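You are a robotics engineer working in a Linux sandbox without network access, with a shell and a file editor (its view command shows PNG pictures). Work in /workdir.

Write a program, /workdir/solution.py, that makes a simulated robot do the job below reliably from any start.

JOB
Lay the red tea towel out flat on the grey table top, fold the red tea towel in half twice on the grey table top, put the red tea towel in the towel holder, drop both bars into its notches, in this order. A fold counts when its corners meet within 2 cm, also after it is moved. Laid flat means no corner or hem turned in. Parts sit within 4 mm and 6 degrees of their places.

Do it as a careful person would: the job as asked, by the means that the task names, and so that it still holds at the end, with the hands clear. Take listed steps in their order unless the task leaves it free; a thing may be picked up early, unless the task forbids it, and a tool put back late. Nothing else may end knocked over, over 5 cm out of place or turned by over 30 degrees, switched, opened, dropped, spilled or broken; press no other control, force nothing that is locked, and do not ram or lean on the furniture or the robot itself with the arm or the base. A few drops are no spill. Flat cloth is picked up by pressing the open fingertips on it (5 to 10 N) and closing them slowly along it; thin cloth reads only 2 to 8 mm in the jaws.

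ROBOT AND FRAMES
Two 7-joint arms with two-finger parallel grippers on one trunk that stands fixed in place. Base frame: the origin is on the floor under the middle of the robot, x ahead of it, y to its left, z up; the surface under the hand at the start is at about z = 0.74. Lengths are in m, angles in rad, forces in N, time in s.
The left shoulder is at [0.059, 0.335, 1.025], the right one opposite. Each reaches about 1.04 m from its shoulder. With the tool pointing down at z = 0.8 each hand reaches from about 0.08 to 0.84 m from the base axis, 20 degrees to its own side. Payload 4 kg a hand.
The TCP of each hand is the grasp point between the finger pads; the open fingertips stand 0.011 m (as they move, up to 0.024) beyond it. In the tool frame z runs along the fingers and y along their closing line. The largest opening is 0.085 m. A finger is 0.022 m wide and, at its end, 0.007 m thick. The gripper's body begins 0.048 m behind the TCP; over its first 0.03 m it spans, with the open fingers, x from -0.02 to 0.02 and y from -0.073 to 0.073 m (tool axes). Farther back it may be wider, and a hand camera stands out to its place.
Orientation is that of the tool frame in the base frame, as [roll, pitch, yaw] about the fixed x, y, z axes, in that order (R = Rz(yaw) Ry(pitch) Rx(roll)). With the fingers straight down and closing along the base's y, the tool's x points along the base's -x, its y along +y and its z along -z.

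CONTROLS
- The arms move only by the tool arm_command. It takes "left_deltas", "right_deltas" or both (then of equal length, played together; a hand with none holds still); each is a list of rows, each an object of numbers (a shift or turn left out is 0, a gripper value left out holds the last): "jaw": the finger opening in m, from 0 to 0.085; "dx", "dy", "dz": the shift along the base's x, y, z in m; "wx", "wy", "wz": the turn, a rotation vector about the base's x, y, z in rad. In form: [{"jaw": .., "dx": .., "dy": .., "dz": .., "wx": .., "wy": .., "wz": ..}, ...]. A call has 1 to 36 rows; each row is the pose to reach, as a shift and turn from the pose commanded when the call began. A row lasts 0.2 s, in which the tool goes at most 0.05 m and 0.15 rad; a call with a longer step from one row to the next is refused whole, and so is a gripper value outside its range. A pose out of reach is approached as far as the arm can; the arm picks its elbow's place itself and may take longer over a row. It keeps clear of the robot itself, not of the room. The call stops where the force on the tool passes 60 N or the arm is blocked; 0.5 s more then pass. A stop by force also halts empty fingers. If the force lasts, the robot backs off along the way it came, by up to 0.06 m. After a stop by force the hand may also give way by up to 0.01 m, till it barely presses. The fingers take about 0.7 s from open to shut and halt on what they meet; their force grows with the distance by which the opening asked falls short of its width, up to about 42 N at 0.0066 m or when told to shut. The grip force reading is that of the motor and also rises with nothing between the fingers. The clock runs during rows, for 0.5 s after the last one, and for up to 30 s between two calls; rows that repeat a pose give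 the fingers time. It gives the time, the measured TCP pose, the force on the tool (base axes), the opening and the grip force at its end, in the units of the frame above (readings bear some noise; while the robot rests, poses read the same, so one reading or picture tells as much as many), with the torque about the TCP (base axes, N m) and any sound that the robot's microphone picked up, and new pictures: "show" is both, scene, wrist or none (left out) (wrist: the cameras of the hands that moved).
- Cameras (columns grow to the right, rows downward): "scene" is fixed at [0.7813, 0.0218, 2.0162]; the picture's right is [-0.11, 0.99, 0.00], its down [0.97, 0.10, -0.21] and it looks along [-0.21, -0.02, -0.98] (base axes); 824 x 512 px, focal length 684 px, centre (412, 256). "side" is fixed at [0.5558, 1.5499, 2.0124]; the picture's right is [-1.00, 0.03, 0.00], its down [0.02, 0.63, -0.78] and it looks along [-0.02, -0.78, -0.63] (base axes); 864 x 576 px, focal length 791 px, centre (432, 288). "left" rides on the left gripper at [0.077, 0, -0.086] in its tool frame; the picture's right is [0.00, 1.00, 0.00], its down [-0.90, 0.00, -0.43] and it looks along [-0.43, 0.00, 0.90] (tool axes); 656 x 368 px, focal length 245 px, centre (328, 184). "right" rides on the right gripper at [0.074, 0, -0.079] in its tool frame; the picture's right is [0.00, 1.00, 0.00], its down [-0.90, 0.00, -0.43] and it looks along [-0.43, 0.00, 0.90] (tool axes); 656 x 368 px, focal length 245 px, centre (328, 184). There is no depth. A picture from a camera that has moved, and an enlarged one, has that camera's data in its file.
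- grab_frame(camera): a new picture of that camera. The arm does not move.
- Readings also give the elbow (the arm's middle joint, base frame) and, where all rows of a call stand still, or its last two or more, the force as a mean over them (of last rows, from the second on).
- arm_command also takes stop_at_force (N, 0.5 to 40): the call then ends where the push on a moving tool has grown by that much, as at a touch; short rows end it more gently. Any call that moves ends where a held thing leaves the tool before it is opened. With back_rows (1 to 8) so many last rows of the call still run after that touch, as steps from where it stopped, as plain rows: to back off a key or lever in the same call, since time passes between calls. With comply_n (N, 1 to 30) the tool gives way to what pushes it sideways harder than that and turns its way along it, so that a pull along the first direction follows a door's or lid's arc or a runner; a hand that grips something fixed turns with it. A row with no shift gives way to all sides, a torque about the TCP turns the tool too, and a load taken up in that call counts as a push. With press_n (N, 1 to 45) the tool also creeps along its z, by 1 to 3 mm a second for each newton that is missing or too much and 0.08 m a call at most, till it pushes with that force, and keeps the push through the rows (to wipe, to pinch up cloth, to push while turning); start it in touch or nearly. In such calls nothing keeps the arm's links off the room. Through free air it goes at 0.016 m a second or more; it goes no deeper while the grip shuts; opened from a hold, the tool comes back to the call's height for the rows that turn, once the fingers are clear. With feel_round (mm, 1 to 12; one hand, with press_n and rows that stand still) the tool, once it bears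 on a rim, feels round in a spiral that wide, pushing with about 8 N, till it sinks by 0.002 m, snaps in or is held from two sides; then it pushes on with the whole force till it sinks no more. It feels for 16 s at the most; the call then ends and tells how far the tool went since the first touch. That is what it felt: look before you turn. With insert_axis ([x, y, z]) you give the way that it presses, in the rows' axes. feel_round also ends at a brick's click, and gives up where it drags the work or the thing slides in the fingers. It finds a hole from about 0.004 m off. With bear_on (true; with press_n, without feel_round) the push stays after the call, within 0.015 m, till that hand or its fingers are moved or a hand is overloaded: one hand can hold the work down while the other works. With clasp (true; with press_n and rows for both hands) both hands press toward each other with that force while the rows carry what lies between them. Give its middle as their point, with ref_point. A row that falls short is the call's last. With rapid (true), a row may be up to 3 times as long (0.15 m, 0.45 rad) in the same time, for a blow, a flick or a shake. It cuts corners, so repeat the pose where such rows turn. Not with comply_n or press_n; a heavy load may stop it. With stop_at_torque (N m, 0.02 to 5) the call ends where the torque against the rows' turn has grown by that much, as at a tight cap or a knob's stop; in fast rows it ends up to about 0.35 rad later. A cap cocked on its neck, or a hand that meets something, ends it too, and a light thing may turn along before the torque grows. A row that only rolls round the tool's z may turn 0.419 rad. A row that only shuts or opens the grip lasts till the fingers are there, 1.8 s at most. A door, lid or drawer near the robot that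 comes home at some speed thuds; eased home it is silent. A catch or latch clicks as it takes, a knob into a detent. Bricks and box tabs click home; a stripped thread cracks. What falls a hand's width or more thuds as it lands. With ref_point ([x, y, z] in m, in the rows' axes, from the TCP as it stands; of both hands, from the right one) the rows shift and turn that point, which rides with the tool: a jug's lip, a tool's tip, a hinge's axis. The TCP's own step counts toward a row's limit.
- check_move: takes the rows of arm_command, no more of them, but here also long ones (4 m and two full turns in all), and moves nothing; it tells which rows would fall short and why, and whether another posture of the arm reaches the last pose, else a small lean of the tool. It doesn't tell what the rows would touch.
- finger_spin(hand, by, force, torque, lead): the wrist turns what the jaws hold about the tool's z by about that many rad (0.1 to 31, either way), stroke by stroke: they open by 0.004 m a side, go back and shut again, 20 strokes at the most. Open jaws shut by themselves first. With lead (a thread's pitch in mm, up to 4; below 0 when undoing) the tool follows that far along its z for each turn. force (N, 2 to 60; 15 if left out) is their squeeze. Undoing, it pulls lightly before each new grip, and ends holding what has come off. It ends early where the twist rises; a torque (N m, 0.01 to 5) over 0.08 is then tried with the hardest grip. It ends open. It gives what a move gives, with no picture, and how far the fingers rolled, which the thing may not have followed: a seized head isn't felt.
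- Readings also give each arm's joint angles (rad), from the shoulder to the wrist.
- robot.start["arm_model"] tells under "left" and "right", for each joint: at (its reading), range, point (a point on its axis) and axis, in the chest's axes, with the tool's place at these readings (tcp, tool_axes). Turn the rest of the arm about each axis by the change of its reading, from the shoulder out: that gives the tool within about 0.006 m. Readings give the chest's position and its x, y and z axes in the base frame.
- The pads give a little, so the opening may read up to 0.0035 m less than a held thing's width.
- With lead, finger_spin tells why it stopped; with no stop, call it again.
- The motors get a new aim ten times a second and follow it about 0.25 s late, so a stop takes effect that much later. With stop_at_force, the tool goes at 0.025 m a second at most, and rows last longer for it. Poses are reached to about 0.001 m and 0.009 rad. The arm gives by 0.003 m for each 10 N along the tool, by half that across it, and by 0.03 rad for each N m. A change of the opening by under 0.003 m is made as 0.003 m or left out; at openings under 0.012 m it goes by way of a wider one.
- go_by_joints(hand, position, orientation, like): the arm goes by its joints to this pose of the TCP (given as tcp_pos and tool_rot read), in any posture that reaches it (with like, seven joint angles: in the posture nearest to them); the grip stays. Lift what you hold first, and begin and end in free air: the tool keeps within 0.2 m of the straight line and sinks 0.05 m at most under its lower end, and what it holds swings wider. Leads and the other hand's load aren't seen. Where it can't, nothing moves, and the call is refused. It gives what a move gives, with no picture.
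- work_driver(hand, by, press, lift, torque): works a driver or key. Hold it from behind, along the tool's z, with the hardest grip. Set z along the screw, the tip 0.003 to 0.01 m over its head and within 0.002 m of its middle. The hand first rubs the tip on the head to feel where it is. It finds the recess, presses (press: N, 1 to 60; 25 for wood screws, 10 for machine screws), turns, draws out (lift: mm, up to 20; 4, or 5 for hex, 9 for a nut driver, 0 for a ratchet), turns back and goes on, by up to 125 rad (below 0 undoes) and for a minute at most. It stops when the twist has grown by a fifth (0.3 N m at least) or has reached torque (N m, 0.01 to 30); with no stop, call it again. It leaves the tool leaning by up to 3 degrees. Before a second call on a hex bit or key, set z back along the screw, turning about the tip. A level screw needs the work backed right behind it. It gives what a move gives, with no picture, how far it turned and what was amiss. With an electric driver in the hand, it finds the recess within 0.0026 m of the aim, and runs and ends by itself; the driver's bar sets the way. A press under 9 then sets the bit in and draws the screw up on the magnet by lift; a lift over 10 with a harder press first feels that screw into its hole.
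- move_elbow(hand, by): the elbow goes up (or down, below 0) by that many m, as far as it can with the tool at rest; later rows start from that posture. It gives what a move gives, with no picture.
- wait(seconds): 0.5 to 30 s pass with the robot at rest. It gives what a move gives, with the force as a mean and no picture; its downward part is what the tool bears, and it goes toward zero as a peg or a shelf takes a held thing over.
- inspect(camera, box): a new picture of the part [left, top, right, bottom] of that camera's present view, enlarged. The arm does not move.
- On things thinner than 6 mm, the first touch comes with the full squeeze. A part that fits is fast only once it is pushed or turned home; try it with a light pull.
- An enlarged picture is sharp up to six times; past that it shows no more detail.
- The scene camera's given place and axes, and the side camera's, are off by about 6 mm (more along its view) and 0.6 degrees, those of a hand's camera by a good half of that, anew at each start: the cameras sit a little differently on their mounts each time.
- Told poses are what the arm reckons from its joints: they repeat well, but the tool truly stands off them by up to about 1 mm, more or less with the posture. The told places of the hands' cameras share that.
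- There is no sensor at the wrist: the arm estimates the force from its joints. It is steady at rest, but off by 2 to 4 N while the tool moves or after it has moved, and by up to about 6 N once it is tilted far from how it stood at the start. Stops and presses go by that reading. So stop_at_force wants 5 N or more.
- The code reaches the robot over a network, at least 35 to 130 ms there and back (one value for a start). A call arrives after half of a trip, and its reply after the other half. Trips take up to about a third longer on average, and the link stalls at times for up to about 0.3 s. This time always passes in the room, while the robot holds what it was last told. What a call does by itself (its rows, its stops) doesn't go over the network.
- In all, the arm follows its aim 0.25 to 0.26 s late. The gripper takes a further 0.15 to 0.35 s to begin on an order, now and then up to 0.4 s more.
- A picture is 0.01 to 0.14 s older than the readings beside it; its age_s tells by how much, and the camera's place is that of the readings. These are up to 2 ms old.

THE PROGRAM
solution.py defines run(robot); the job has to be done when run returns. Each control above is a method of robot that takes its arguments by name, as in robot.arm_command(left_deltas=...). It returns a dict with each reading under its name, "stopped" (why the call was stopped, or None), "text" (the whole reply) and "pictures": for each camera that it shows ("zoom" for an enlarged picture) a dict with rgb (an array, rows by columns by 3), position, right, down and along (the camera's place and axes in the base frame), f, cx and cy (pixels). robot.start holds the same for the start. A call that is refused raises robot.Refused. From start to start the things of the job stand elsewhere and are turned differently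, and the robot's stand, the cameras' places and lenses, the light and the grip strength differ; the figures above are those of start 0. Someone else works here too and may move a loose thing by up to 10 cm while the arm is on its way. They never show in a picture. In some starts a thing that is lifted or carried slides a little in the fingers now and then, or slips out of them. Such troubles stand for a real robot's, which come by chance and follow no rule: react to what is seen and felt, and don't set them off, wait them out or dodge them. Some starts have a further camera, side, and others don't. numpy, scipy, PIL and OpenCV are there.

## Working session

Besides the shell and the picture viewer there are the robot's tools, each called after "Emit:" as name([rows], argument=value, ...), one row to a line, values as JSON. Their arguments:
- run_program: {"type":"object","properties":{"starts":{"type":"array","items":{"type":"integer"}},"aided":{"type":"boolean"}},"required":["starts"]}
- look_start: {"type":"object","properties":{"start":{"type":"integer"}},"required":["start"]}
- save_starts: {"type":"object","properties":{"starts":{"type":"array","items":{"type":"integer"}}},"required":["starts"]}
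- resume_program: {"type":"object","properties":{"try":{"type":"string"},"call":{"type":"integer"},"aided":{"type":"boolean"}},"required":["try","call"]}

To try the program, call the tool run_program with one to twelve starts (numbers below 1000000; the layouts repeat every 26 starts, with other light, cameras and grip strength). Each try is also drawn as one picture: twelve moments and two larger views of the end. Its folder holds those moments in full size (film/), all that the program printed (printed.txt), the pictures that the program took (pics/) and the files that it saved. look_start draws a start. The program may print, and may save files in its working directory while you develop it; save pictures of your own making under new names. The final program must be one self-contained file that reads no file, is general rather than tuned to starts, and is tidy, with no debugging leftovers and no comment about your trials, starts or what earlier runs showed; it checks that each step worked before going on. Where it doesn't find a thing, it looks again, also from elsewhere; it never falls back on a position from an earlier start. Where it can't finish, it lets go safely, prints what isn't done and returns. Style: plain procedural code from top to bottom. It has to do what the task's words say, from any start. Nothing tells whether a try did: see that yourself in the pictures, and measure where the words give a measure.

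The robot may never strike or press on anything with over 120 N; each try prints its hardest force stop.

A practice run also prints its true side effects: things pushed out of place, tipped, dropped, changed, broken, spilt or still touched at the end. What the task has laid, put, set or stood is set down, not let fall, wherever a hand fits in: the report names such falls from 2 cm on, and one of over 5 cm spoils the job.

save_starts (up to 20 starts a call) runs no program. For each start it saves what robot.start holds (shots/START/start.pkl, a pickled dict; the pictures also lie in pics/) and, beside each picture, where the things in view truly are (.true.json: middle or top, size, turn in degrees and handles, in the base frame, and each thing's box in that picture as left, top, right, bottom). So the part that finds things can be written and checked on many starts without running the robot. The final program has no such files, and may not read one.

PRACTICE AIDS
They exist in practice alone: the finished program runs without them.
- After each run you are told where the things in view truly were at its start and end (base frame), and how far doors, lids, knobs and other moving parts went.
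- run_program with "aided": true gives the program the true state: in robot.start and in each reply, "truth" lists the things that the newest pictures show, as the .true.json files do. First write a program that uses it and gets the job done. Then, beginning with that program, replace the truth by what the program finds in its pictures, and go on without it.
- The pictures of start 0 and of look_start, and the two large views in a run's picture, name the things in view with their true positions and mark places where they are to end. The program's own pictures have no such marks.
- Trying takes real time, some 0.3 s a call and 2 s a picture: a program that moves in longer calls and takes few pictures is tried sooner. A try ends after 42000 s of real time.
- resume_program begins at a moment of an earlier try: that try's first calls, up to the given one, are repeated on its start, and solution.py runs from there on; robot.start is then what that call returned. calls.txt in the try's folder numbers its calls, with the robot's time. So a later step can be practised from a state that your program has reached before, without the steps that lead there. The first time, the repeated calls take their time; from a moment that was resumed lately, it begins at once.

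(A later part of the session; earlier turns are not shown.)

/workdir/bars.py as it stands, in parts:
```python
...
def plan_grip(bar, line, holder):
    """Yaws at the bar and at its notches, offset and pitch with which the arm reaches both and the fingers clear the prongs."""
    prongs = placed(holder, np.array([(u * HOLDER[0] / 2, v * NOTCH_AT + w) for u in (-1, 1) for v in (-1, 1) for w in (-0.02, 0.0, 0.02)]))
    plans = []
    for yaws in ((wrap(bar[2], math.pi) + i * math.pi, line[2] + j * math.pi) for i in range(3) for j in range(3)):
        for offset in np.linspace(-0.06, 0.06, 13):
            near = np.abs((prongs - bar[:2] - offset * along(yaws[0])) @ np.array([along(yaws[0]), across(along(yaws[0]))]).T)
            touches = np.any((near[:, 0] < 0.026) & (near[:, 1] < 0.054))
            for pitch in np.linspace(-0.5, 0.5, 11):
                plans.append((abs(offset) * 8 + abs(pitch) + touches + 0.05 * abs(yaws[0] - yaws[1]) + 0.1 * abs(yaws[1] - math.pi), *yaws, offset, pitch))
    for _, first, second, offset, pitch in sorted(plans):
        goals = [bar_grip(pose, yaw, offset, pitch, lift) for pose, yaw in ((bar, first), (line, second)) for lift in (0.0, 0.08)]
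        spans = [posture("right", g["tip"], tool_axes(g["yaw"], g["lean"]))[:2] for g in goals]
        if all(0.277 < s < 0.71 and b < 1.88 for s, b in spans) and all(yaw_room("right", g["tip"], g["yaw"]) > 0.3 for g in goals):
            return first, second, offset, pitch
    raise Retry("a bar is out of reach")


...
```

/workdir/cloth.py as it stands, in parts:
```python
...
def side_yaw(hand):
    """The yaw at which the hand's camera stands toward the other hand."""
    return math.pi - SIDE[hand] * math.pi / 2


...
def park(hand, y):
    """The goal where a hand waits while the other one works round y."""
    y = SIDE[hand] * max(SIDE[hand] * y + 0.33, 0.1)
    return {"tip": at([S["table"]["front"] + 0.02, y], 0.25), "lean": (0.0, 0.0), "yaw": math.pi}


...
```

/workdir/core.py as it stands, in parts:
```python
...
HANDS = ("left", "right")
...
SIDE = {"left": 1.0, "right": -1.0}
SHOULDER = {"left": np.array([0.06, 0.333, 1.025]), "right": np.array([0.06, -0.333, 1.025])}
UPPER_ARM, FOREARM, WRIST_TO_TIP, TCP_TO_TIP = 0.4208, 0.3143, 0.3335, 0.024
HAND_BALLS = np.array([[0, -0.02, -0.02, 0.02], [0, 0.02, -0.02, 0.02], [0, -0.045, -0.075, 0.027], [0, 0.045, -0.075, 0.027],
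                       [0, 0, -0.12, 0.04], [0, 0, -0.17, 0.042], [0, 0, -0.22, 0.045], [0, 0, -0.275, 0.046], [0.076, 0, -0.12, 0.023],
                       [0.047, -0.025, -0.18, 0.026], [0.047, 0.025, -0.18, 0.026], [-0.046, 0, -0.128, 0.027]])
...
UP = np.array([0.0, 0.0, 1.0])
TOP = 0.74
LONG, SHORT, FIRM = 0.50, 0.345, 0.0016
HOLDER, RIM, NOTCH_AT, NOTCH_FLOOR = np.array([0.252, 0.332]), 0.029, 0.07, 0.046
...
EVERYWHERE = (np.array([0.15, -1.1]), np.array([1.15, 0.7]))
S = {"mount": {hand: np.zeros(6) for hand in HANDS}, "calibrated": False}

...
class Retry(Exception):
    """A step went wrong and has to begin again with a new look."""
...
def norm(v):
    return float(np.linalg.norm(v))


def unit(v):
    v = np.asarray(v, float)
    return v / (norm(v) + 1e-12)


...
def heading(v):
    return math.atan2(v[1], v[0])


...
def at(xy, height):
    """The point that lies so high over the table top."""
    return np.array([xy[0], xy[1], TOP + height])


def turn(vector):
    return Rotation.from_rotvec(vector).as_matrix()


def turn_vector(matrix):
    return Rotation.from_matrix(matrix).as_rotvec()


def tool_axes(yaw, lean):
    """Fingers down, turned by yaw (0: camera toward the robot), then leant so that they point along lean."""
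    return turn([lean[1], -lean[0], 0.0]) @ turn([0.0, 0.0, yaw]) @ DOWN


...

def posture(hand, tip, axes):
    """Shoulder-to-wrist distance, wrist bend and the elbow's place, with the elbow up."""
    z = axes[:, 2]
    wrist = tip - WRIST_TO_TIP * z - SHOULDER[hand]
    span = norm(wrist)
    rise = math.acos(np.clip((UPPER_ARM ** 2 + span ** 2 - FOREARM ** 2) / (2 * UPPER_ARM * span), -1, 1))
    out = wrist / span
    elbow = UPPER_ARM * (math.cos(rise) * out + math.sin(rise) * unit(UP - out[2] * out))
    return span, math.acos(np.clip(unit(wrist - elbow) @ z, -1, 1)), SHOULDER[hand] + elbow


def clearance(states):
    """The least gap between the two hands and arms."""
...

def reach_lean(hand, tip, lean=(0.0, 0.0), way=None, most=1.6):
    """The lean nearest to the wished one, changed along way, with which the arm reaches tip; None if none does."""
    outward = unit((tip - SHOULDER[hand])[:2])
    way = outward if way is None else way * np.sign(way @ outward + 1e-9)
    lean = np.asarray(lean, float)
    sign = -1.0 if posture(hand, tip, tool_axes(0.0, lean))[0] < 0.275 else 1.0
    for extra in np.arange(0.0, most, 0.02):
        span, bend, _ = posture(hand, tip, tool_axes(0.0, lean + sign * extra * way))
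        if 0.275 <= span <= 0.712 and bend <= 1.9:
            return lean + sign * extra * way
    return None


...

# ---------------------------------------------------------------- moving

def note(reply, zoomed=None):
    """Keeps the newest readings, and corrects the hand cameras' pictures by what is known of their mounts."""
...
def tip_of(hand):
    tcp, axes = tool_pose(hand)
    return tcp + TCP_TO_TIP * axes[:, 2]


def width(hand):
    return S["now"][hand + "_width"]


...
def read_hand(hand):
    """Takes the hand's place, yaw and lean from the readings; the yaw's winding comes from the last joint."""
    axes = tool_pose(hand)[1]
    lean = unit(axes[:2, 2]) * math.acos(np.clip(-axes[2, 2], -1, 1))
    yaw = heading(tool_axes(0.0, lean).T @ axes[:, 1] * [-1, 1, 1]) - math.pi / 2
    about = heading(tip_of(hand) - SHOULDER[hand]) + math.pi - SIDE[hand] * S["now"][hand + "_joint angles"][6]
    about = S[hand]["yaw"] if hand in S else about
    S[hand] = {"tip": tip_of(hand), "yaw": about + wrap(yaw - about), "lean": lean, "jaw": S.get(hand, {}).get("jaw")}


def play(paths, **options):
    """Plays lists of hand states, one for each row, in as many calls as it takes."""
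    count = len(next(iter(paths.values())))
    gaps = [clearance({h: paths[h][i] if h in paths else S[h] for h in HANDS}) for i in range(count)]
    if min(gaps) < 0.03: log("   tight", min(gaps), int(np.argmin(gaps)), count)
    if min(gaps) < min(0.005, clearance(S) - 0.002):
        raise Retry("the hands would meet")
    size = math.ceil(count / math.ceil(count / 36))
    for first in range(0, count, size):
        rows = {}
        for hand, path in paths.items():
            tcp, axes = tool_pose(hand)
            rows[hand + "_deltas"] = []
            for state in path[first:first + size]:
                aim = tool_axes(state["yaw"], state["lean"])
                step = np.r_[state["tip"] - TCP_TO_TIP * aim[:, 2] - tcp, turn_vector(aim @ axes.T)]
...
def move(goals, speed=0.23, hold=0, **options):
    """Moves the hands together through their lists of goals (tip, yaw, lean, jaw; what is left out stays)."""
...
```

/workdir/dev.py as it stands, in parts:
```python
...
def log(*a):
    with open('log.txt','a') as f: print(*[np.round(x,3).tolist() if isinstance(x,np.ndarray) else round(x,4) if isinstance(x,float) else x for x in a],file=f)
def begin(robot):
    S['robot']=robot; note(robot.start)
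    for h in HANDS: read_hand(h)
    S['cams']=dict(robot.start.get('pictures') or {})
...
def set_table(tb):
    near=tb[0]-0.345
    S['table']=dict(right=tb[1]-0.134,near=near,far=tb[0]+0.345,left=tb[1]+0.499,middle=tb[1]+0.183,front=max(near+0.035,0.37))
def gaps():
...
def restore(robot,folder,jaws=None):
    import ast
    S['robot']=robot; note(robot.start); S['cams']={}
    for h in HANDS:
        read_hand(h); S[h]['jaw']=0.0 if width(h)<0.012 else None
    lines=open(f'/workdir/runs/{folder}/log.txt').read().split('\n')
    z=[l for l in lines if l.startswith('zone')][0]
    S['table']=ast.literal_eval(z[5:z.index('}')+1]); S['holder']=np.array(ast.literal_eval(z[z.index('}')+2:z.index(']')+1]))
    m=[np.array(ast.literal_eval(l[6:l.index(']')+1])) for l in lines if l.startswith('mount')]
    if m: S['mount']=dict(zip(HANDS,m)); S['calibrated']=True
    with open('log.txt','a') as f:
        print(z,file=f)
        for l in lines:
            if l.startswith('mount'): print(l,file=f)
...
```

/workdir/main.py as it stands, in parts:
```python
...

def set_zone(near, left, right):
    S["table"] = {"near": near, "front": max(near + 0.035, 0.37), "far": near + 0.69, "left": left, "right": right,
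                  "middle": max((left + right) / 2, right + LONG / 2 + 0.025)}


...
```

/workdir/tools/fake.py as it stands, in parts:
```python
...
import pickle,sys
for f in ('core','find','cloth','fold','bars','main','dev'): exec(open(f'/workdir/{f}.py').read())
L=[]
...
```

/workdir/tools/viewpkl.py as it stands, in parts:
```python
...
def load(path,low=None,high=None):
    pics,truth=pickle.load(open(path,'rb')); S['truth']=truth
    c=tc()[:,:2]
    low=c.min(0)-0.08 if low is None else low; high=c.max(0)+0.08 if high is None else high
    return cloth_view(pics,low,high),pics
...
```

View /tmp/m.jpg

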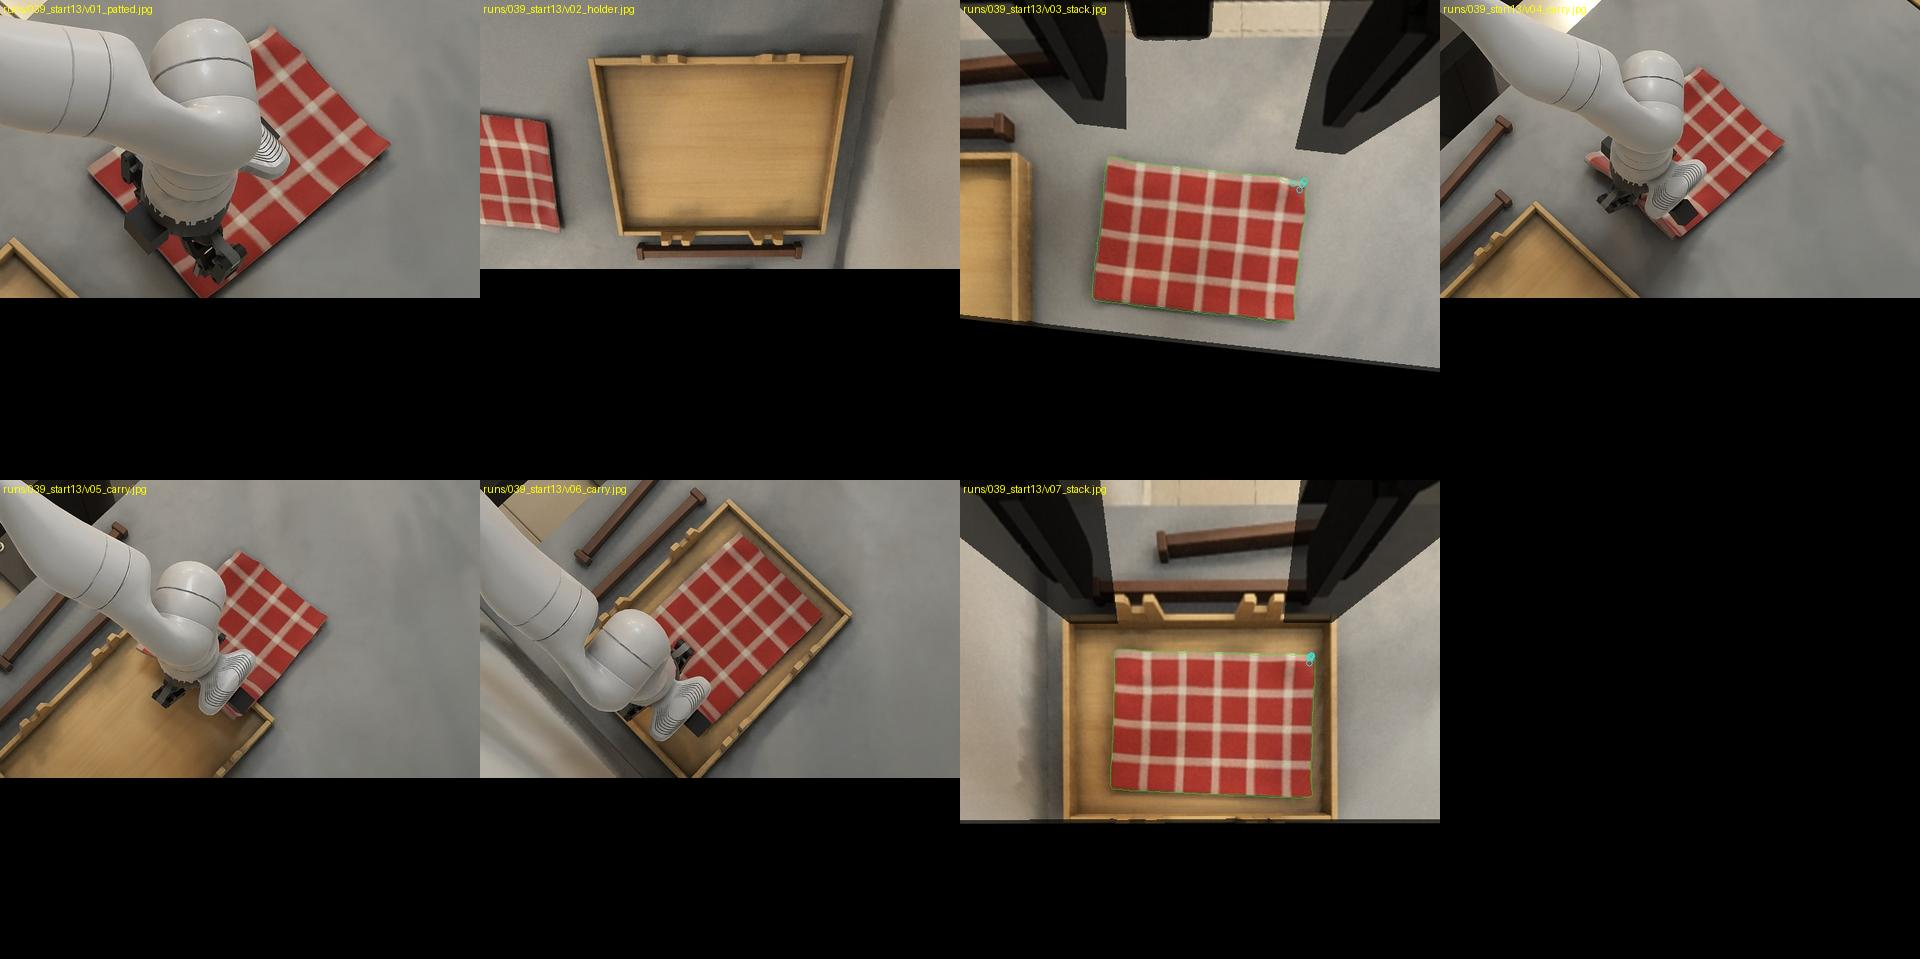

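```bash
cd /workdir
cat > tools/ik.py <<'EOF'
import pickle,numpy as np,glob,math
from scipy.spatial.transform import Rotation as R
CH=np.array([0,0,1.025])
def model(h,start=13):
    m=pickle.load(open(f'/workdir/shots/{start}/start.pkl','rb'))['arm_model'][h]
    return {k:np.array(v,float) for k,v in m.items()}
M={h:model(h) for h in ('left','right')}
def rod(a,t):
    K=np.array([[0,-a[2],a[1]],[a[2],0,-a[0]],[-a[1],a[0],0]]); return np.eye(3)+math.sin(t)*K+(1-math.cos(t))*K@K
def fk(h,q):
    m=M[h]; Rm=np.eye(3); t=np.zeros(3); P=[];A=[]
    for i in range(7):
        p=Rm@m['point'][i]+t; a=Rm@m['axis'][i]; a/=np.linalg.norm(a); P.append(p);A.append(a)
        Q=rod(a,q[i]-m['at'][i]); Rm=Q@Rm; t=Q@(t-p)+p
    tcp=Rm@m['tcp']+t; P=np.array(P);A=np.array(A)
    J=np.vstack([np.cross(A,tcp-P).T,A.T])
    return tcp+CH,Rm@m['tool_axes'].T,P+CH,J
def swivel(P):
    s,e,w=P[1],P[3],P[5]; u=(w-s)/np.linalg.norm(w-s); up=np.array([0,0,1.])-u[2]*u; up/=np.linalg.norm(up)
    return math.atan2((e-s)@np.cross(up,u),(e-s)@up)
if __name__=='__main__':
    import sys
    for rows,opt,n in pickle.load(open(sys.argv[1],'rb')):
        for h in ('left','right'):
            if h+'_deltas' in rows:
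                q=np.array(n[h+'_joint angles']); tcp,Rm,P,J=fk(h,q)
                print(h[0],len(rows[h+'_deltas']),np.round(n[h+'_tcp_pos'],2),'yaw',round(math.degrees(n[h+'_tool_rot'][2])+180)%360,'q',q.round(2),'elb',np.round(n[h+'_elbow'],2),'sw %.2f'%swivel(P),'err %.3f %.3f'%(np.linalg.norm(tcp-n[h+'_tcp_pos']),np.linalg.norm(P[3]-n[h+'_elbow'])))
EOF
python3 tools/ik.py runs/039_start13/joints.pkl
```

```text
r 13 [ 0.49 -0.06  0.79] yaw 264 q [ 0.22  0.88 -0.59  1.58  0.59  0.87  0.43] elb [ 0.38 -0.27  1.3 ] sw -0.46 err 0.001 0.001
r 5 [ 0.5  -0.06  0.76] yaw 264 q [ 0.22  0.91 -0.56  1.6   0.62  0.81  0.42] elb [ 0.38 -0.26  1.29] sw -0.45 err 0.002 0.000
r 2 [ 0.49 -0.06  0.83] yaw 264 q [ 0.2   0.81 -0.62  1.55  0.54  0.96  0.47] elb [ 0.36 -0.28  1.32] sw -0.46 err 0.001 0.001
r 4 [ 0.56 -0.06  0.79] yaw 264 q [ 0.18  0.98 -0.6   1.34  0.59  1.    0.56] elb [ 0.4  -0.27  1.26] sw -0.50 err 0.000 0.001
r 5 [ 0.56 -0.07  0.76] yaw 264 q [ 0.18  1.01 -0.58  1.36  0.61  0.95  0.56] elb [ 0.41 -0.27  1.25] sw -0.50 err 0.000 0.000
r 2 [ 0.56 -0.06  0.83] yaw 264 q [ 0.18  0.91 -0.62  1.31  0.55  1.09  0.6 ] elb [ 0.39 -0.28  1.28] sw -0.50 err 0.001 0.001
r 12 [ 0.59 -0.32  1.1 ] yaw 180 q [-0.17  0.56 -0.36  0.98  0.18  1.64 -0.13] elb [ 0.27 -0.37  1.38] sw -0.25 err 0.001 0.001
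r 10 [0.53 0.06 0.98] yaw 174 q [ 0.56  0.82 -0.32  0.87  0.24  1.48 -0.93] elb [ 0.32 -0.17  1.31] sw -0.28 err 0.000 0.001
r 9 [ 0.53 -0.06  0.77] yaw 174 q [ 0.35  0.89 -0.29  1.48  0.3   0.82 -0.86] elb [ 0.37 -0.22  1.29] sw -0.24 err 0.000 0.000
r 13 [ 0.53 -0.04  0.77] yaw 174 q [ 0.38  0.9  -0.28  1.44  0.3   0.83 -0.87] elb [ 0.37 -0.21  1.29] sw -0.24 err 0.001 0.001
r 2 [ 0.54 -0.06  0.8 ] yaw 177 q [ 0.34  0.85 -0.31  1.42  0.29  0.92 -0.78] elb [ 0.36 -0.23  1.3 ] sw -0.25 err 0.001 0.001
r 10 [ 0.57 -0.21  0.83] yaw 185 q [ 0.02  0.77 -0.36  1.5   0.3   0.93 -0.39] elb [ 0.35 -0.33  1.33] sw -0.27 err 0.001 0.000
r 14 [ 0.57 -0.42  0.79] yaw 181 q [-0.38  0.82 -0.35  1.57  0.35  0.81 -0.09] elb [ 0.34 -0.45  1.31] sw -0.27 err 0.001 0.001
r 6 [ 0.57 -0.42  0.87] yaw 181 q [-0.4   0.7  -0.38  1.51  0.3   0.98 -0.05] elb [ 0.31 -0.44  1.35] sw -0.27 err 0.000 0.000
r 5 [ 0.56 -0.32  0.98] yaw 180 q [-0.26  0.54 -0.44  1.42  0.23  1.24 -0.2 ] elb [ 0.26 -0.39  1.39] sw -0.26 err 0.001 0.001
r 12 [ 0.54 -0.4   0.86] yaw 259 q [-0.55  0.7  -0.66  1.65  0.53  0.94  1.08] elb [ 0.29 -0.48  1.35] sw -0.44 err 0.000 0.000
```

```bash
cd /workdir; cat > tools/ikfit.py <<'EOF'
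import sys; sys.path.insert(0,'/workdir/tools')
from ik import *
def solve(h,q,p,Rm,W=np.ones(7),it=4):
    for _ in range(it):
        t,Rc,P,J=fk(h,q); e=np.r_[p-t,R.from_matrix(Rm@Rc.T).as_rotvec()]
        Jw=J*W; q=q+W*(Jw.T@np.linalg.solve(Jw@Jw.T+1e-5*np.eye(6),e))
    return q
def calls(path,h):
    T=pickle.load(open(path,'rb')); prev=None
    for rows,opt,n in T:
        if prev is not None and h+'_deltas' in rows: yield np.array(prev[h+'_joint angles']),rows[h+'_deltas'],np.array(n[h+'_joint angles']),n
        prev=n
if __name__=='__main__':
  for h in ('left','right'):
    for q,rows,q1,n in calls(sys.argv[1],h):
        p0,R0,P0,_=fk(h,q); s0=swivel(P0)
        for r in rows:
            q=solve(h,q,p0+[r['dx'],r['dy'],r['dz']],R.from_rotvec([r['wx'],r['wy'],r['wz']]).as_matrix()@R0)
        print(h[0],len(rows),'sw0 %.3f true %.3f minnorm %.3f'%(s0,swivel(fk(h,q1)[2]),swivel(fk(h,q)[2])),(q1-q).round(2))
EOF
python3 tools/ikfit.py runs/039_start13/joints.pkl; python3 - <<'EOF'
import sys; sys.path.insert(0,'/workdir/tools')
from ik import *
for i in range(20):
    s=pickle.load(open(f'/workdir/shots/{i}/start.pkl','rb'))
    print(i,*['%s sw %.2f q7 %.2f'%(h[0],swivel(fk(h,s[h+'_joint angles'])[2]),s[h+'_joint angles'][6]) for h in ('left','right')])
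EOF
```

```text
r 5 sw0 -0.458 true -0.448 minnorm -0.451 [ 0. -0.  0. -0. -0.  0.  0.]
r 2 sw0 -0.448 true -0.458 minnorm -0.462 [ 0.    0.    0.01  0.   -0.   -0.01  0.  ]
r 4 sw0 -0.458 true -0.505 minnorm -0.492 [-0.    0.01 -0.01 -0.01  0.01  0.01 -0.01]
r 5 sw0 -0.505 true -0.497 minnorm -0.500 [-0. -0.  0.  0. -0. -0.  0.]
r 2 sw0 -0.497 true -0.502 minnorm -0.507 [ 0.   -0.    0.01  0.   -0.01 -0.    0.  ]
r 12 sw0 -0.502 true -0.246 minnorm -0.247 [-0. -0.  0.  0. -0. -0. -0.]
r 10 sw0 -0.246 true -0.276 minnorm -0.284 [ 0.01  0.    0.01 -0.01 -0.    0.01  0.  ]
r 9 sw0 -0.276 true -0.237 minnorm -0.238 [-0.    0.    0.   -0.01 -0.    0.01  0.01]
r 13 sw0 -0.237 true -0.238 minnorm -0.240 [-0.   -0.    0.    0.01  0.   -0.02  0.01]
r 2 sw0 -0.238 true -0.249 minnorm -0.254 [ 0.01  0.01  0.01  0.   -0.   -0.01 -0.  ]
r 10 sw0 -0.249 true -0.265 minnorm -0.277 [ 0.01 -0.    0.02  0.   -0.01 -0.    0.01]
r 14 sw0 -0.265 true -0.267 minnorm -0.258 [-0.01  0.   -0.01  0.    0.01  0.   -0.  ]
r 6 sw0 -0.267 true -0.265 minnorm -0.273 [ 0.   -0.    0.01  0.   -0.01 -0.    0.01]
r 5 sw0 -0.265 true -0.258 minnorm -0.251 [-0.01  0.   -0.01  0.    0.01 -0.   -0.01]
r 12 sw0 -0.258 true -0.437 minnorm -0.515 [ 0.07 -0.14  0.03 -0.04 -0.15  0.09 -0.09]
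0 l sw 0.39 q7 2.43 r sw -0.43 q7 2.64
1 l sw -0.03 q7 2.32 r sw 0.23 q7 -1.70
2 l sw 0.14 q7 2.48 r sw 0.36 q7 -2.37
3 l sw 0.02 q7 2.28 r sw 0.30 q7 -2.41
4 l sw 0.02 q7 2.31 r sw 0.25 q7 -2.35
5 l sw 0.18 q7 2.52 r sw -0.29 q7 2.52
6 l sw 0.36 q7 2.55 r sw -0.47 q7 2.53
7 l sw 0.12 q7 2.52 r sw 0.24 q7 -2.43
8 l sw 0.02 q7 2.35 r sw 0.21 q7 -2.35
9 l sw -0.04 q7 2.31 r sw 0.26 q7 -2.60
10 l sw 0.48 q7 2.49 r sw 0.63 q7 -2.65
11 l sw -0.10 q7 2.40 r sw 0.39 q7 -2.41
12 l sw 0.48 q7 2.50 r sw -0.53 q7 2.52
13 l sw 0.40 q7 2.47 r sw -0.54 q7 2.41
14 l sw 0.47 q7 2.44 r sw -0.44 q7 2.69
15 l sw 0.16 q7 2.46 r sw -0.67 q7 2.59
16 l sw 0.22 q7 2.54 r sw -0.40 q7 2.50
17 l sw 0.02 q7 2.32 r sw 0.03 q7 -2.62
18 l sw 0.29 q7 2.66 r sw -0.51 q7 2.42
19 l sw 0.18 q7 2.63 r sw -0.30 q7 2.51
```

```bash
cd /workdir; cat > solution.py <<'EOF'
for f in ('core','find','cloth','fold','bars','main','dev','exp'): exec(open(f'/workdir/{f}.py').read())
import sys; sys.path.insert(0,'/workdir/tools'); import ik
def sw(h): return round(ik.swivel(ik.fk(h,S['now'][h+'_joint angles'])[2]),3)
def up(h,by=0.3):
    t=S['now']['time_s']; p=tip_of(h); s=sw(h)
    try: r=note(S['robot'].move_elbow(hand=h,by=by)); log(h,'sw',s,'->',sw(h),'dt',round(r['time_s']-t,1),'moved',(tip_of(h)-p).round(4).tolist(),'w',width(h),r['stopped'],r['text'][:160].replace('\n',' | '),S['now'][h+'_joint angles'])
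    except S['robot'].Refused as e: log(h,'sw',s,'refused',str(e)[:200])
def run(robot):
    begin(robot); set_table((.578,-.374))
    for h in HANDS: up(h)
    for h in HANDS: up(h)
    move({h:{'tip':at([.45,-.19+SIDE[h]*.2],.15),'yaw':math.pi,'lean':(0,0),'jaw':0.0} for h in HANDS})
    for h in HANDS: up(h)
    move({h:{'yaw':side_yaw(h),'jaw':0.04} for h in HANDS})
    for h in HANDS: up(h,0.05)
    for h in HANDS: up(h,-0.01)
    for h in HANDS: up(h,0.05)
    move({'left':park('left',-.04),'right':{'tip':at([.353,-.04],.6),'yaw':side_yaw('right')}}); up('right')
    move({'right':[{'tip':at([.19,-.04],z)} for z in (.6,.4)]}); up('right')
    move({'right':{'tip':at([.66,-.19],.3)}}); up('right')
EOF
```

```text
(no output)
```

Emit:
run_program(starts=[4], aided=true)

```text
start 4: the program ran to its end; ended at 37 s after 20 calls; force stops 0; side effects: none; picture: runs/040_start4/film.png
truly, at the start (base frame, m): red tea towel middle [0.515, -0.192, 0.768], its own corners [[0.454, -0.115, 0.741], [0.408, -0.239, 0.741], [0.56, -0.327, 0.751], [0.623, -0.097, 0.741]], 20% lying open; grey table top top [0.578, -0.374, 0.74], turned -90.0 degrees; towel holder top [0.518, -0.674, 0.748], turned -90.0 degrees; dark wooden bar middle [0.274, -0.641, 0.751], turned -178.0 degrees; dark wooden bar middle [0.334, -0.633, 0.751], turned 176.0 degrees; towel holder middle [0.518, -0.674, 0.77], turned -90.0 degrees; scrap dish middle [0.343, 0.234, 0.751], turned -90.0 degrees; tap handle middle [0.429, 0.374, 0.892], turned -90.0 degrees
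truly, at the end (base frame, m): red tea towel middle [0.515, -0.192, 0.768], its own corners [[0.454, -0.115, 0.741], [0.408, -0.239, 0.741], [0.56, -0.327, 0.751], [0.623, -0.097, 0.741]], 20% lying open; grey table top top [0.578, -0.374, 0.74], turned -90.0 degrees; towel holder top [0.518, -0.674, 0.748], turned -90.0 degrees; dark wooden bar middle [0.274, -0.641, 0.751], turned -178.0 degrees; dark wooden bar middle [0.334, -0.633, 0.751], turned 176.0 degrees; tap handle middle [0.429, 0.374, 0.892], turned -90.0 degrees; ribbed cover nut middle [0.468, 0.374, 0.852], turned -90.0 degrees; scrap dish middle [0.343, 0.234, 0.751], turned -90.0 degrees; scaled cartridge middle [0.417, 0.519, 0.774], turned -90.0 degrees; leaflet middle [0.747, 0.374, 0.873], turned -90.0 degrees
```

```bash
cd /workdir; cut -c1-360 runs/040_start4/log.txt; python3 tools/ikfit.py runs/040_start4/joints.pkl | tail -3
```

```text
left sw 0.02 -> 0.02 dt 1.4 moved [0.0001, 0.0, -0.0001] w 0.0851 None time_s: 1.4 | left_tcp_pos: [0.3764, -0.0111, 1.0944] | left_tool_rot: [-3.142, 0.0, -3.142] | left_contact_force: [0.0, 0.0, 0.0] | left_moment: [0.0, -0.01, 0.01] | lef [0.806, 0.368, -0.021, 1.246, 0.009, 1.529, 2.314]
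right sw 0.252 -> 0.047 dt 1.7 moved [0.0, -0.0002, 0.0002] w 0.0851 None time_s: 3.1 | left_tcp_pos: [0.3763, -0.0111, 1.0946] | left_tool_rot: [-3.142, 0.0, -3.142] | left_contact_force: [0.0, 0.1, 0.0] | left_moment: [-0.01, 0.0, 0.0] | left [-0.529, 0.408, 0.12, 1.347, -0.047, 1.388, -2.494]
left sw 0.02 -> 0.02 dt 0.9 moved [0.0, 0.0, -0.0002] w 0.0851 None time_s: 4.0 | left_tcp_pos: [0.3763, -0.0111, 1.0944] | left_tool_rot: [-3.142, 0.0, -3.142] | left_contact_force: [0.0, 0.0, 0.0] | left_moment: [0.0, 0.0, -0.01] | left [0.806, 0.368, -0.021, 1.246, 0.009, 1.529, 2.314]
right sw 0.047 -> 0.047 dt 0.9 moved [0.0, 0.0, 0.0] w 0.0851 None time_s: 4.9 | left_tcp_pos: [0.3763, -0.0111, 1.0945] | left_tool_rot: [-3.142, 0.0, -3.142] | left_contact_force: [0.0, 0.0, 0.0] | left_moment: [0.0, 0.01, 0.0] | left_ [-0.527, 0.408, 0.12, 1.347, -0.049, 1.388, -2.494]
left sw -0.378 -> -0.082 dt 1.9 moved [0.0004, 0.0, 0.0001] w 0.0 None time_s: 12.1 | left_tcp_pos: [0.4502, 0.0105, 0.9143] | left_tool_rot: [-3.141, 0.0, 0.0] | left_contact_force: [-1.3, -0.2, 0.4] | left_moment: [-0.14, -0.2, 0.24] | lef [0.784, 0.578, 0.161, 1.506, -0.099, 1.065, -0.602]
right sw -0.285 -> -0.194 dt 1.2 moved [-0.0001, 0.0, 0.0] w 0.0 None time_s: 13.3 | left_tcp_pos: [0.45, 0.0105, 0.9141] | left_tool_rot: [-3.141, 0.0, 0.0] | left_contact_force: [-1.2, -0.2, 0.6] | left_moment: [-0.11, -0.22, 0.28] | left [-0.482, 0.401, -0.438, 1.868, 0.209, 0.92, -0.052]
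left sw 0.162 -> 0.161 dt 0.9 moved [-0.0002, -0.0002, 0.0002] w 0.04 None time_s: 17.2 | left_tcp_pos: [0.4497, 0.01, 0.9139] | left_tool_rot: [3.142, 0.002, -1.566] | left_contact_force: [-0.4, 0.0, 0.4] | left_moment: [0.09, -0.2, 0.19] | lef [0.534, 0.597, -0.248, 1.494, 0.161, 1.072, 0.747]
right sw -0.417 -> -0.226 dt 1.6 moved [-0.0002, 0.0001, -0.0001] w 0.04 None time_s: 18.8 | left_tcp_pos: [0.4497, 0.01, 0.9138] | left_tool_rot: [3.142, 0.003, -1.566] | left_contact_force: [-0.5, -0.1, 0.4] | left_moment: [0.09, -0.19, 0.19] | l [-0.529, 0.412, -0.508, 1.869, 0.25, 0.923, 1.471]
left sw 0.161 -> 0.263 dt 1.3 moved [0.0001, 0.0001, 0.0001] w 0.04 None time_s: 20.1 | left_tcp_pos: [0.4498, 0.0101, 0.9139] | left_tool_rot: [3.142, 0.002, -1.566] | left_contact_force: [-1.0, -1.3, 1.0] | left_moment: [0.12, -0.32, 0.2] |  [0.438, 0.621, -0.41, 1.491, 0.267, 1.087, 0.66]
right sw -0.226 -> -0.315 dt 1.2 moved [0.0002, 0.0, 0.0001] w 0.04 None time_s: 21.3 | left_tcp_pos: [0.4497, 0.0099, 0.9139] | left_tool_rot: [3.142, 0.002, -1.566] | left_contact_force: [-0.9, -1.1, 1.1] | left_moment: [0.09, -0.31, 0.15] [-0.646, 0.449, -0.679, 1.866, 0.347, 0.946, 1.375]
left sw 0.263 -> 0.163 dt 1.3 moved [-0.0002, -0.0001, -0.0001] w 0.04 None time_s: 22.6 | left_tcp_pos: [0.4495, 0.0098, 0.9138] | left_tool_rot: [3.142, 0.002, -1.567] | left_contact_force: [-0.6, -0.9, 0.0] | left_moment: [0.22, -0.11, 0.0] |  [0.532, 0.597, -0.251, 1.496, 0.161, 1.07, 0.749]
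right sw -0.314 -> -0.224 dt 1.2 moved [-0.0001, 0.0001, -0.0] w 0.04 None time_s: 23.8 | left_tcp_pos: [0.4496, 0.0099, 0.9137] | left_tool_rot: [3.142, 0.002, -1.573] | left_contact_force: [0.1, -0.8, -0.6] | left_moment: [0.2, -0.02, 0.06] |  [-0.527, 0.41, -0.504, 1.869, 0.248, 0.923, 1.473]
right sw -0.259 -> -0.259 dt 0.9 moved [0.0005, -0.0004, -0.0004] w 0.04 None time_s: 28.2 | left_tcp_pos: [0.39, 0.2901, 1.0147] | left_tool_rot: [3.138, -0.002, 0.005] | left_contact_force: [-0.6, -0.7, 0.3] | left_moment: [-0.11, -0.18, -0.02] [0.218, 0.154, -0.784, 0.745, 0.187, 1.881, 0.695]
right sw 0.556 -> 0.229 dt 2.0 moved [0.0002, 0.0001, 0.0001] w 0.04 None time_s: 32.6 | left_tcp_pos: [0.39, 0.2901, 1.0148] | left_tool_rot: [3.138, -0.002, 0.005] | left_contact_force: [0.0, -0.8, -0.3] | left_moment: [-0.1, 0.01, -0.04] | l [0.852, -0.286, -0.333, 1.778, 0.063, 1.265, 0.38]
right sw 0.208 -> 0.208 dt 0.9 moved [0.0, -0.0002, 0.0] w 0.04 None time_s: 37.1 | left_tcp_pos: [0.39, 0.2901, 1.0147] | left_tool_rot: [3.138, -0.002, 0.005] | left_contact_force: [0.1, -0.3, 0.2] | left_moment: [-0.13, -0.01, 0.01] | l [0.319, 0.504, 0.389, 1.239, -0.506, 1.178, 1.714]
r 13 sw0 -0.417 true -0.259 minnorm -0.428 [ 0.14 -0.05  0.31  0.01 -0.15 -0.02  0.08]
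r 9 sw0 -0.259 true 0.556 minnorm 0.574 [ 0.02  0.01  0.01  0.    0.02 -0.   -0.02]
r 11 sw0 0.556 true 0.208 minnorm -0.072 [ 0.29  0.01  0.49  0.01 -0.29  0.07  0.19]
```

```bash
cd /workdir; python3 - <<'EOF'
s=open('core.py').read()
s=s.replace('''def turn(vector):
    return Rotation.from_rotvec(vector).as_matrix()
''','''def turn(vector):
    return cv2.Rodrigues(np.asarray(vector, float))[0]
''')
a=s.index('def posture('); b=s.index('def reach_lean')
s=s[:a]+'''def posture(hand, tip, axes):
    """Shoulder-to-wrist distance and wrist bend, with the elbow up."""
    z = axes[:, 2]
    wrist = tip - WRIST_TO_TIP * z - SHOULDER[hand]
    span = norm(wrist)
    rise = math.acos(np.clip((UPPER_ARM ** 2 + span ** 2 - FOREARM ** 2) / (2 * UPPER_ARM * span), -1, 1))
    out = wrist / span
    elbow = UPPER_ARM * (math.cos(rise) * out + math.sin(rise) * unit(UP - out[2] * out))
    return span, math.acos(np.clip(unit(wrist - elbow) @ z, -1, 1))


'''+s[b:]
s=s.replace("span, bend, _ = posture","span, bend = posture")
a=s.index('# ---------------------------------------------------------------- moving')
s=s[:a]+'''# ---------------------------------------------------------------- the arms' postures

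def joints_of(hand):
    return np.array(S["now"][hand + "_joint angles"], float)


def arm_at(hand, joints):
    """The places of the arm's joints and of its TCP, the tool's axes, and how the tool follows each joint."""
    model, rotation, shift = S["arms"][hand], np.eye(3), np.array(S["now"]["chest position"], float)
    points, axes = [], []
    for point, axis, angle in zip(model["point"], model["axis"], joints - model["at"]):
        points.append(rotation @ point + shift)
        axes.append(rotation @ axis)
        rotation = turn(axes[-1] * angle) @ rotation
        shift = points[-1] - rotation @ point
    points, axes = np.array(points + [rotation @ model["tcp"] + shift]), np.array(axes)
    return points, rotation @ np.transpose(model["tool_axes"]), np.hstack([np.cross(axes, points[-1] - points[:-1]), axes]).T


def follow(hand, joints, state):
    """The joint angles that the arm takes for a hand state: it turns its joints as little as it can."""
    aim = tool_axes(state["yaw"], state["lean"])
    for _ in range(2):
        points, axes, slopes = arm_at(hand, joints)
        error = np.r_[state["tip"] - TCP_TO_TIP * aim[:, 2] - points[-1], turn_vector(aim @ axes.T)]
        joints = joints + slopes.T @ np.linalg.solve(slopes @ slopes.T + 1e-4 * np.eye(6), error)
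    return joints


def forecast(hand, joints, path):
    return np.array([joints := follow(hand, joints, state) for state in path])


def wall_gap(hand, course):
    """How near the elbow comes to the wall along the table's right edge."""
    return min(arm_at(hand, joints)[0][3, 1] for joints in course) - ARM_RADIUS - S["wall"]


def strain(hand, course):
    """How far the arm comes too near the wall or its joints' ends, or is left with its elbow aside; 0 if all is easy."""
    low, high = np.transpose(S["arms"][hand]["range"])
    ends = max(0.0, 0.1 - np.min([course - low, high - course]))
    return 40 * max(0.0, 0.045 - wall_gap(hand, course)) + 5 * ends + max(0.0, abs(course[-1, 2]) - 0.6)


def set_elbow(hand, path):
    """Swings the elbow, with the hand where it is, to the place from which the path is easiest."""
    choices = [joints_of(hand)]
    for sense in (1, -1):
        joints, swing = choices[0], sense * np.eye(7)[2]
        for _ in range(6):
            for _ in range(3):
                idle = np.linalg.svd(arm_at(hand, joints)[2])[2][-1]
                swing = idle * np.sign(idle @ swing)
                joints = follow(hand, joints + 0.09 * swing, S[hand])
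            choices.append(joints)
    courses = [forecast(hand, joints, [S[hand]] + path[::-2][::-1]) for joints in choices]
    best = int(np.argmin([strain(hand, course) + 0.2 * abs(course[-1, 2]) + 0.05 * norm(course[0] - choices[0]) for course in courses]))
    if best:
        now = S["now"]
        note(S["robot"].go_by_joints(hand=hand, position=now[hand + "_tcp_pos"], orientation=now[hand + "_tool_rot"], like=choices[best].tolist()))
        log("   elbow", hand, choices[0][2], choices[best][2], joints_of(hand)[2], round(S["now"]["time_s"] - now["time_s"], 1), S["now"]["stopped"])


def clearance(joints):
    """The least gap between the two hands and arms."""
    balls = []
    for hand in HANDS:
        points, axes, _ = arm_at(hand, joints[hand])
        arm = np.vstack([np.linspace(points[5], points[3], 7), np.linspace(points[3], points[1], 8)])
        balls.append((np.vstack([points[-1] + (HAND_BALLS[:, :3] + TCP_TO_TIP * UP) @ axes.T, arm]), np.r_[HAND_BALLS[:, 3], [ARM_RADIUS] * len(arm)]))
    (p, r), (q, s) = balls
    return float(np.min(np.linalg.norm(p[:, None] - q, axis=2) - r[:, None] - s))


def prepare(paths):
    """Sets the elbows of hands in free air for their paths, and makes sure that the arms meet neither the wall nor each other."""
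    count = len(next(iter(paths.values())))
    courses = {hand: np.tile(joints_of(hand), (count + 1, 1)) for hand in HANDS}
    for hand, path in paths.items():
        courses[hand] = forecast(hand, joints_of(hand), [S[hand]] + path)
        if S[hand]["tip"][2] > TOP + 0.075 and not all(map(holds, HANDS)) and strain(hand, courses[hand][1:]) > 0:
            set_elbow(hand, path)
            courses[hand] = forecast(hand, joints_of(hand), [S[hand]] + path)
        watch(hand, courses[hand])
        if wall_gap(hand, courses[hand]) < min(0.008, wall_gap(hand, courses[hand][:1]) - 0.003):
            raise Retry("an elbow would meet the wall")
    gaps = [clearance({hand: courses[hand][i] for hand in HANDS}) for i in range(count + 1)]
    if min(gaps) < 0.03: log("   tight", min(gaps), int(np.argmin(gaps)), count)
    if min(gaps) < min(0.005, gaps[0] - 0.003):
        raise Retry("the arms would meet")


'''+s[a:]
s=s.replace('''    gaps = [clearance({h: paths[h][i] if h in paths else S[h] for h in HANDS}) for i in range(count)]
    if min(gaps) < 0.03: log("   tight", min(gaps), int(np.argmin(gaps)), count)
    if min(gaps) < min(0.005, clearance(S) - 0.002):
        raise Retry("the hands would meet")
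''','''    prepare(paths)
''')
s=s.replace('''SIDE[hand] * S["now"][hand + "_joint angles"][6]''','''SIDE[hand] * joints_of(hand)[6]''')
s=s.replace("UPPER_ARM, FOREARM, WRIST_TO_TIP, TCP_TO_TIP = 0.4208, 0.3143, 0.3335, 0.024","UPPER_ARM, FOREARM, ARM_RADIUS, WRIST_TO_TIP, TCP_TO_TIP = 0.4208, 0.3143, 0.048, 0.3335, 0.024")
s=s.replace('"calibrated": False}','"calibrated": False, "wall": -2.0}')
open('core.py','w').write(s)
s=open('bars.py').read()
s=s.replace('tool_axes(g["yaw"], g["lean"]))[:2] for g in goals]','tool_axes(g["yaw"], g["lean"])) for g in goals]')
open('bars.py','w').write(s)
s=open('main.py').read()
s=s.replace('''def set_zone(near, left, right):
''','''def set_zone(near, left, right):
    S["wall"] = left - TABLE[1]
''').replace('near + 0.69','near + TABLE[0]')
open('main.py','w').write(s)
s=open('core.py').read()
s=s.replace("TOP = 0.74\n","TOP, TABLE = 0.74, (0.69, 0.998)\n")
open('core.py','w').write(s)
s=open('dev.py').read()
s=s.replace("    S['robot']=robot; note(robot.start)\n    for h in HANDS: read_hand(h)","    S['robot']=robot; note(robot.start); S['arms']=robot.start['arm_model']\n    for h in HANDS: read_hand(h)")
s=s.replace("S['robot']=robot; note(robot.start); S['cams']={}","S['robot']=robot; note(robot.start); S['cams']={}; S['arms']=robot.start.get('arm_model') or pickle.load(open('/workdir/shots/13/start.pkl','rb'))['arm_model']")
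s=s.replace("    m=[np.array(ast","    S['wall']=S['table']['left']-TABLE[1]\n    m=[np.array(ast")
s=s.replace("    near=tb[0]-0.345\n","    near=tb[0]-0.345; S['wall']=tb[1]-0.499\n")
s+='''def watch(hand,course):
    low,high=np.transpose(S['arms'][hand]['range']); room=np.minimum(course-low,high-course).min(0); w=wall_gap(hand,course)
    if room.min()<0.05 or w<0.03: log('   watch',hand,'joint',int(room.argmin())+1,float(room.min()),'wall',float(w))
'''
open('dev.py','w').write(s)
EOF
cat > tools/guard.py <<'EOF'
import pickle
for f in ('core','dev'): exec(open(f'/workdir/{f}.py').read())
s=pickle.load(open('/workdir/shots/13/start.pkl','rb')); S['now']=s; S['arms']=s['arm_model']
def seed(h,state,elbow):
    az=heading(state['tip']-SHOULDER[h]); best=None
    for q3 in np.linspace(-1.2,1.2,49):
        q=np.array([-SIDE[h]*az+0.7*q3,.7,q3,1.3,0,1.1,np.clip(SIDE[h]*(az+math.pi-state['yaw']),-3,3)])
        for _ in range(8): q=follow(h,q,state)
        d=norm(arm_at(h,q)[0][3]-elbow)
        if best is None or d<best[0]: best=(d,q)
    return best
import ast
L=[l for l in open('/workdir/runs/036_start13/log.txt') if l[0] in 'e0']
for l in L:
    if l.startswith('elbows'): E=ast.literal_eval(l[7:]); Q=None; continue
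    y,z=map(float,l.split()[:2]); a,b,to,ti=ast.literal_eval(l[l.index('('):l.index(')')+1]); span=float(l.split('span')[1].split()[0])
    if Q is None:
        Q={'left':seed('left',dict(tip=at([.53,y+.12],z),yaw=math.pi,lean=np.zeros(2)),E[0][0]),'right':seed('right',dict(tip=at([.39,y-.12],z),yaw=2*math.pi,lean=np.zeros(2)),E[1][0])}
        print({h:(round(v[0],3),v[1].round(2).tolist()) for h,v in Q.items()})
    spans=[0.24]+list(np.arange(0.22,0.069,-0.01))
    Ls=[dict(tip=at([.53,y+(0.12 if i==0 else 0)],z),yaw=math.pi,lean=np.array([-a,-to])) for i,s in enumerate(spans)]
    Rs=[dict(tip=at([.53-s,y-(0.12 if i==0 else 0)],z),yaw=2*math.pi,lean=np.array([b,ti])) for i,s in enumerate(spans)]
    cl=forecast('left',Q['left'][1],[x for x in Ls for _ in range(2)])[1::2]; cr=forecast('right',Q['right'][1],[x for x in Rs for _ in range(2)])[1::2]
    def armgap(i):
        B=[]
        for h,q in (('left',cl[i]),('right',cr[i])):
            p=arm_at(h,q)[0]; B.append(np.vstack([np.linspace(p[6],p[5],6),np.linspace(p[5],p[3],15),np.linspace(p[3],p[1],15)]))
        D=np.linalg.norm(B[0][:,None]-B[1],axis=2); return int(D.min()*1000),np.unravel_index(D.argmin(),D.shape)
    k=int(np.argmin(np.abs(np.array(spans)-span)))
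    print(y,z,(a,b,to,ti),span,'meet' if 'meet' in l else 'ok  ','gap',int(1000*clearance({'left':cl[k],'right':cr[k]})),'axis dist',armgap(k-1)[0],armgap(k)[0],[int(x) for x in armgap(k)[1]],'q7',cr[k][6].round(2))
EOF
python3 tools/guard.py
```

```text
{'left': (0.015, [0.43, 0.76, 0.61, 1.77, -0.59, 0.8, 0.47]), 'right': (0.041, [0.56, 0.86, -0.56, 1.56, 0.55, 0.88, 1.83])}
0.19 0.03 (0, 0, 0, 0) 0.12 meet gap -26 axis dist 84 79 [11, 8] q7 1.87
0.19 0.03 (0, 0.2, 0, 0) 0.07 ok   gap -46 axis dist 97 92 [11, 8] q7 1.78
0.19 0.03 (0.15, 0.2, 0, 0) 0.07 ok   gap -29 axis dist 110 105 [14, 9] q7 1.78
0.19 0.03 (0, 0, 0.15, 0.15) 0.07 ok   gap -22 axis dist 94 85 [0, 0] q7 1.96
0.19 0.03 (0, 0, 0.3, 0.3) 0.07 ok   gap -6 axis dist 126 120 [0, 0] q7 1.97
0.19 0.03 (0, 0, 0, 0.5) 0.07 ok   gap -6 axis dist 114 107 [0, 0] q7 1.99
0.19 0.03 (0, 0, 0.5, 0) 0.07 ok   gap -6 axis dist 114 107 [0, 0] q7 1.97
0.19 0.03 (0.08, 0.08, 0.2, 0.2) 0.07 ok   gap -2 axis dist 125 116 [0, 0] q7 1.87
{'left': (0.004, [0.56, 0.47, 0.84, 1.41, -0.35, 1.41, 0.28]), 'right': (0.022, [0.48, 0.63, -0.78, 1.18, 0.43, 1.49, 1.95])}
0.19 0.27 (0, 0, 0, 0) 0.21 meet gap -66 axis dist 31 29 [15, 5] q7 1.76
0.19 0.27 (0, 0.2, 0, 0) 0.17 meet gap -50 axis dist 41 40 [16, 5] q7 1.72
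0.19 0.27 (0.15, 0.2, 0, 0) 0.18 meet gap -65 axis dist 22 23 [19, 5] q7 1.7
0.19 0.27 (0, 0, 0.15, 0.15) 0.07 ok   gap -22 axis dist 93 85 [0, 0] q7 2.04
0.19 0.27 (0, 0, 0.3, 0.3) 0.07 ok   gap -6 axis dist 126 120 [0, 0] q7 2.03
0.19 0.27 (0, 0, 0, 0.5) 0.07 ok   gap -6 axis dist 114 107 [0, 0] q7 2.14
0.19 0.27 (0, 0, 0.5, 0) 0.07 ok   gap -6 axis dist 114 107 [0, 0] q7 2.14
0.19 0.27 (0.08, 0.08, 0.2, 0.2) 0.07 ok   gap -2 axis dist 116 116 [0, 0] q7 1.97
{'left': (0.004, [0.85, 0.57, 0.84, 1.27, -0.42, 1.47, -0.05]), 'right': (0.011, [-0.09, 0.4, -0.99, 1.59, 0.34, 1.33, 2.2])}
0.02 0.27 (0, 0, 0, 0) 0.21 meet gap -34 axis dist 64 60 [15, 5] q7 1.77
0.02 0.27 (0, 0.2, 0, 0) 0.17 meet gap -25 axis dist 72 68 [16, 5] q7 1.47
0.02 0.27 (0.15, 0.2, 0, 0) 0.21 meet gap 4 axis dist 98 95 [20, 4] q7 1.38
0.02 0.27 (0, 0, 0.15, 0.15) 0.07 ok   gap -22 axis dist 94 85 [0, 0] q7 1.92
0.02 0.27 (0, 0, 0.3, 0.3) 0.07 ok   gap -6 axis dist 126 120 [0, 0] q7 3.09
0.02 0.27 (0, 0, 0, 0.5) 0.07 ok   gap -6 axis dist 114 107 [0, 0] q7 3.29
0.02 0.27 (0, 0, 0.5, 0) 0.07 ok   gap -6 axis dist 114 107 [0, 0] q7 2.02
0.02 0.27 (0.08, 0.08, 0.2, 0.2) 0.07 ok   gap -2 axis dist 125 116 [0, 0] q7 2.93
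{'left': (0.018, [0.74, 0.82, 0.6, 1.63, -0.57, 0.87, 0.09]), 'right': (0.038, [0.21, 0.69, -0.57, 1.97, 0.6, 0.65, 1.97])}
0.02 0.03 (0, 0, 0, 0) 0.15 meet gap -11 axis dist 86 81 [12, 7] q7 1.83
0.02 0.03 (0, 0.2, 0, 0) 0.1 meet gap -19 axis dist 96 91 [13, 8] q7 1.7
0.02 0.03 (0.15, 0.2, 0, 0) 0.1 meet gap 0 axis dist 110 106 [15, 8] q7 1.7
0.02 0.03 (0, 0, 0.15, 0.15) 0.07 ok   gap -22 axis dist 94 85 [0, 0] q7 2.05
0.02 0.03 (0, 0, 0.3, 0.3) 0.07 ok   gap -6 axis dist 126 120 [0, 0] q7 2.12
0.02 0.03 (0, 0, 0, 0.5) 0.07 ok   gap -6 axis dist 114 107 [0, 0] q7 2.21
0.02 0.03 (0, 0, 0.5, 0) 0.07 ok   gap -6 axis dist 114 107 [0, 0] q7 2.0
0.02 0.03 (0.08, 0.08, 0.2, 0.2) 0.07 ok   gap -2 axis dist 125 116 [0, 0] q7 1.97
```

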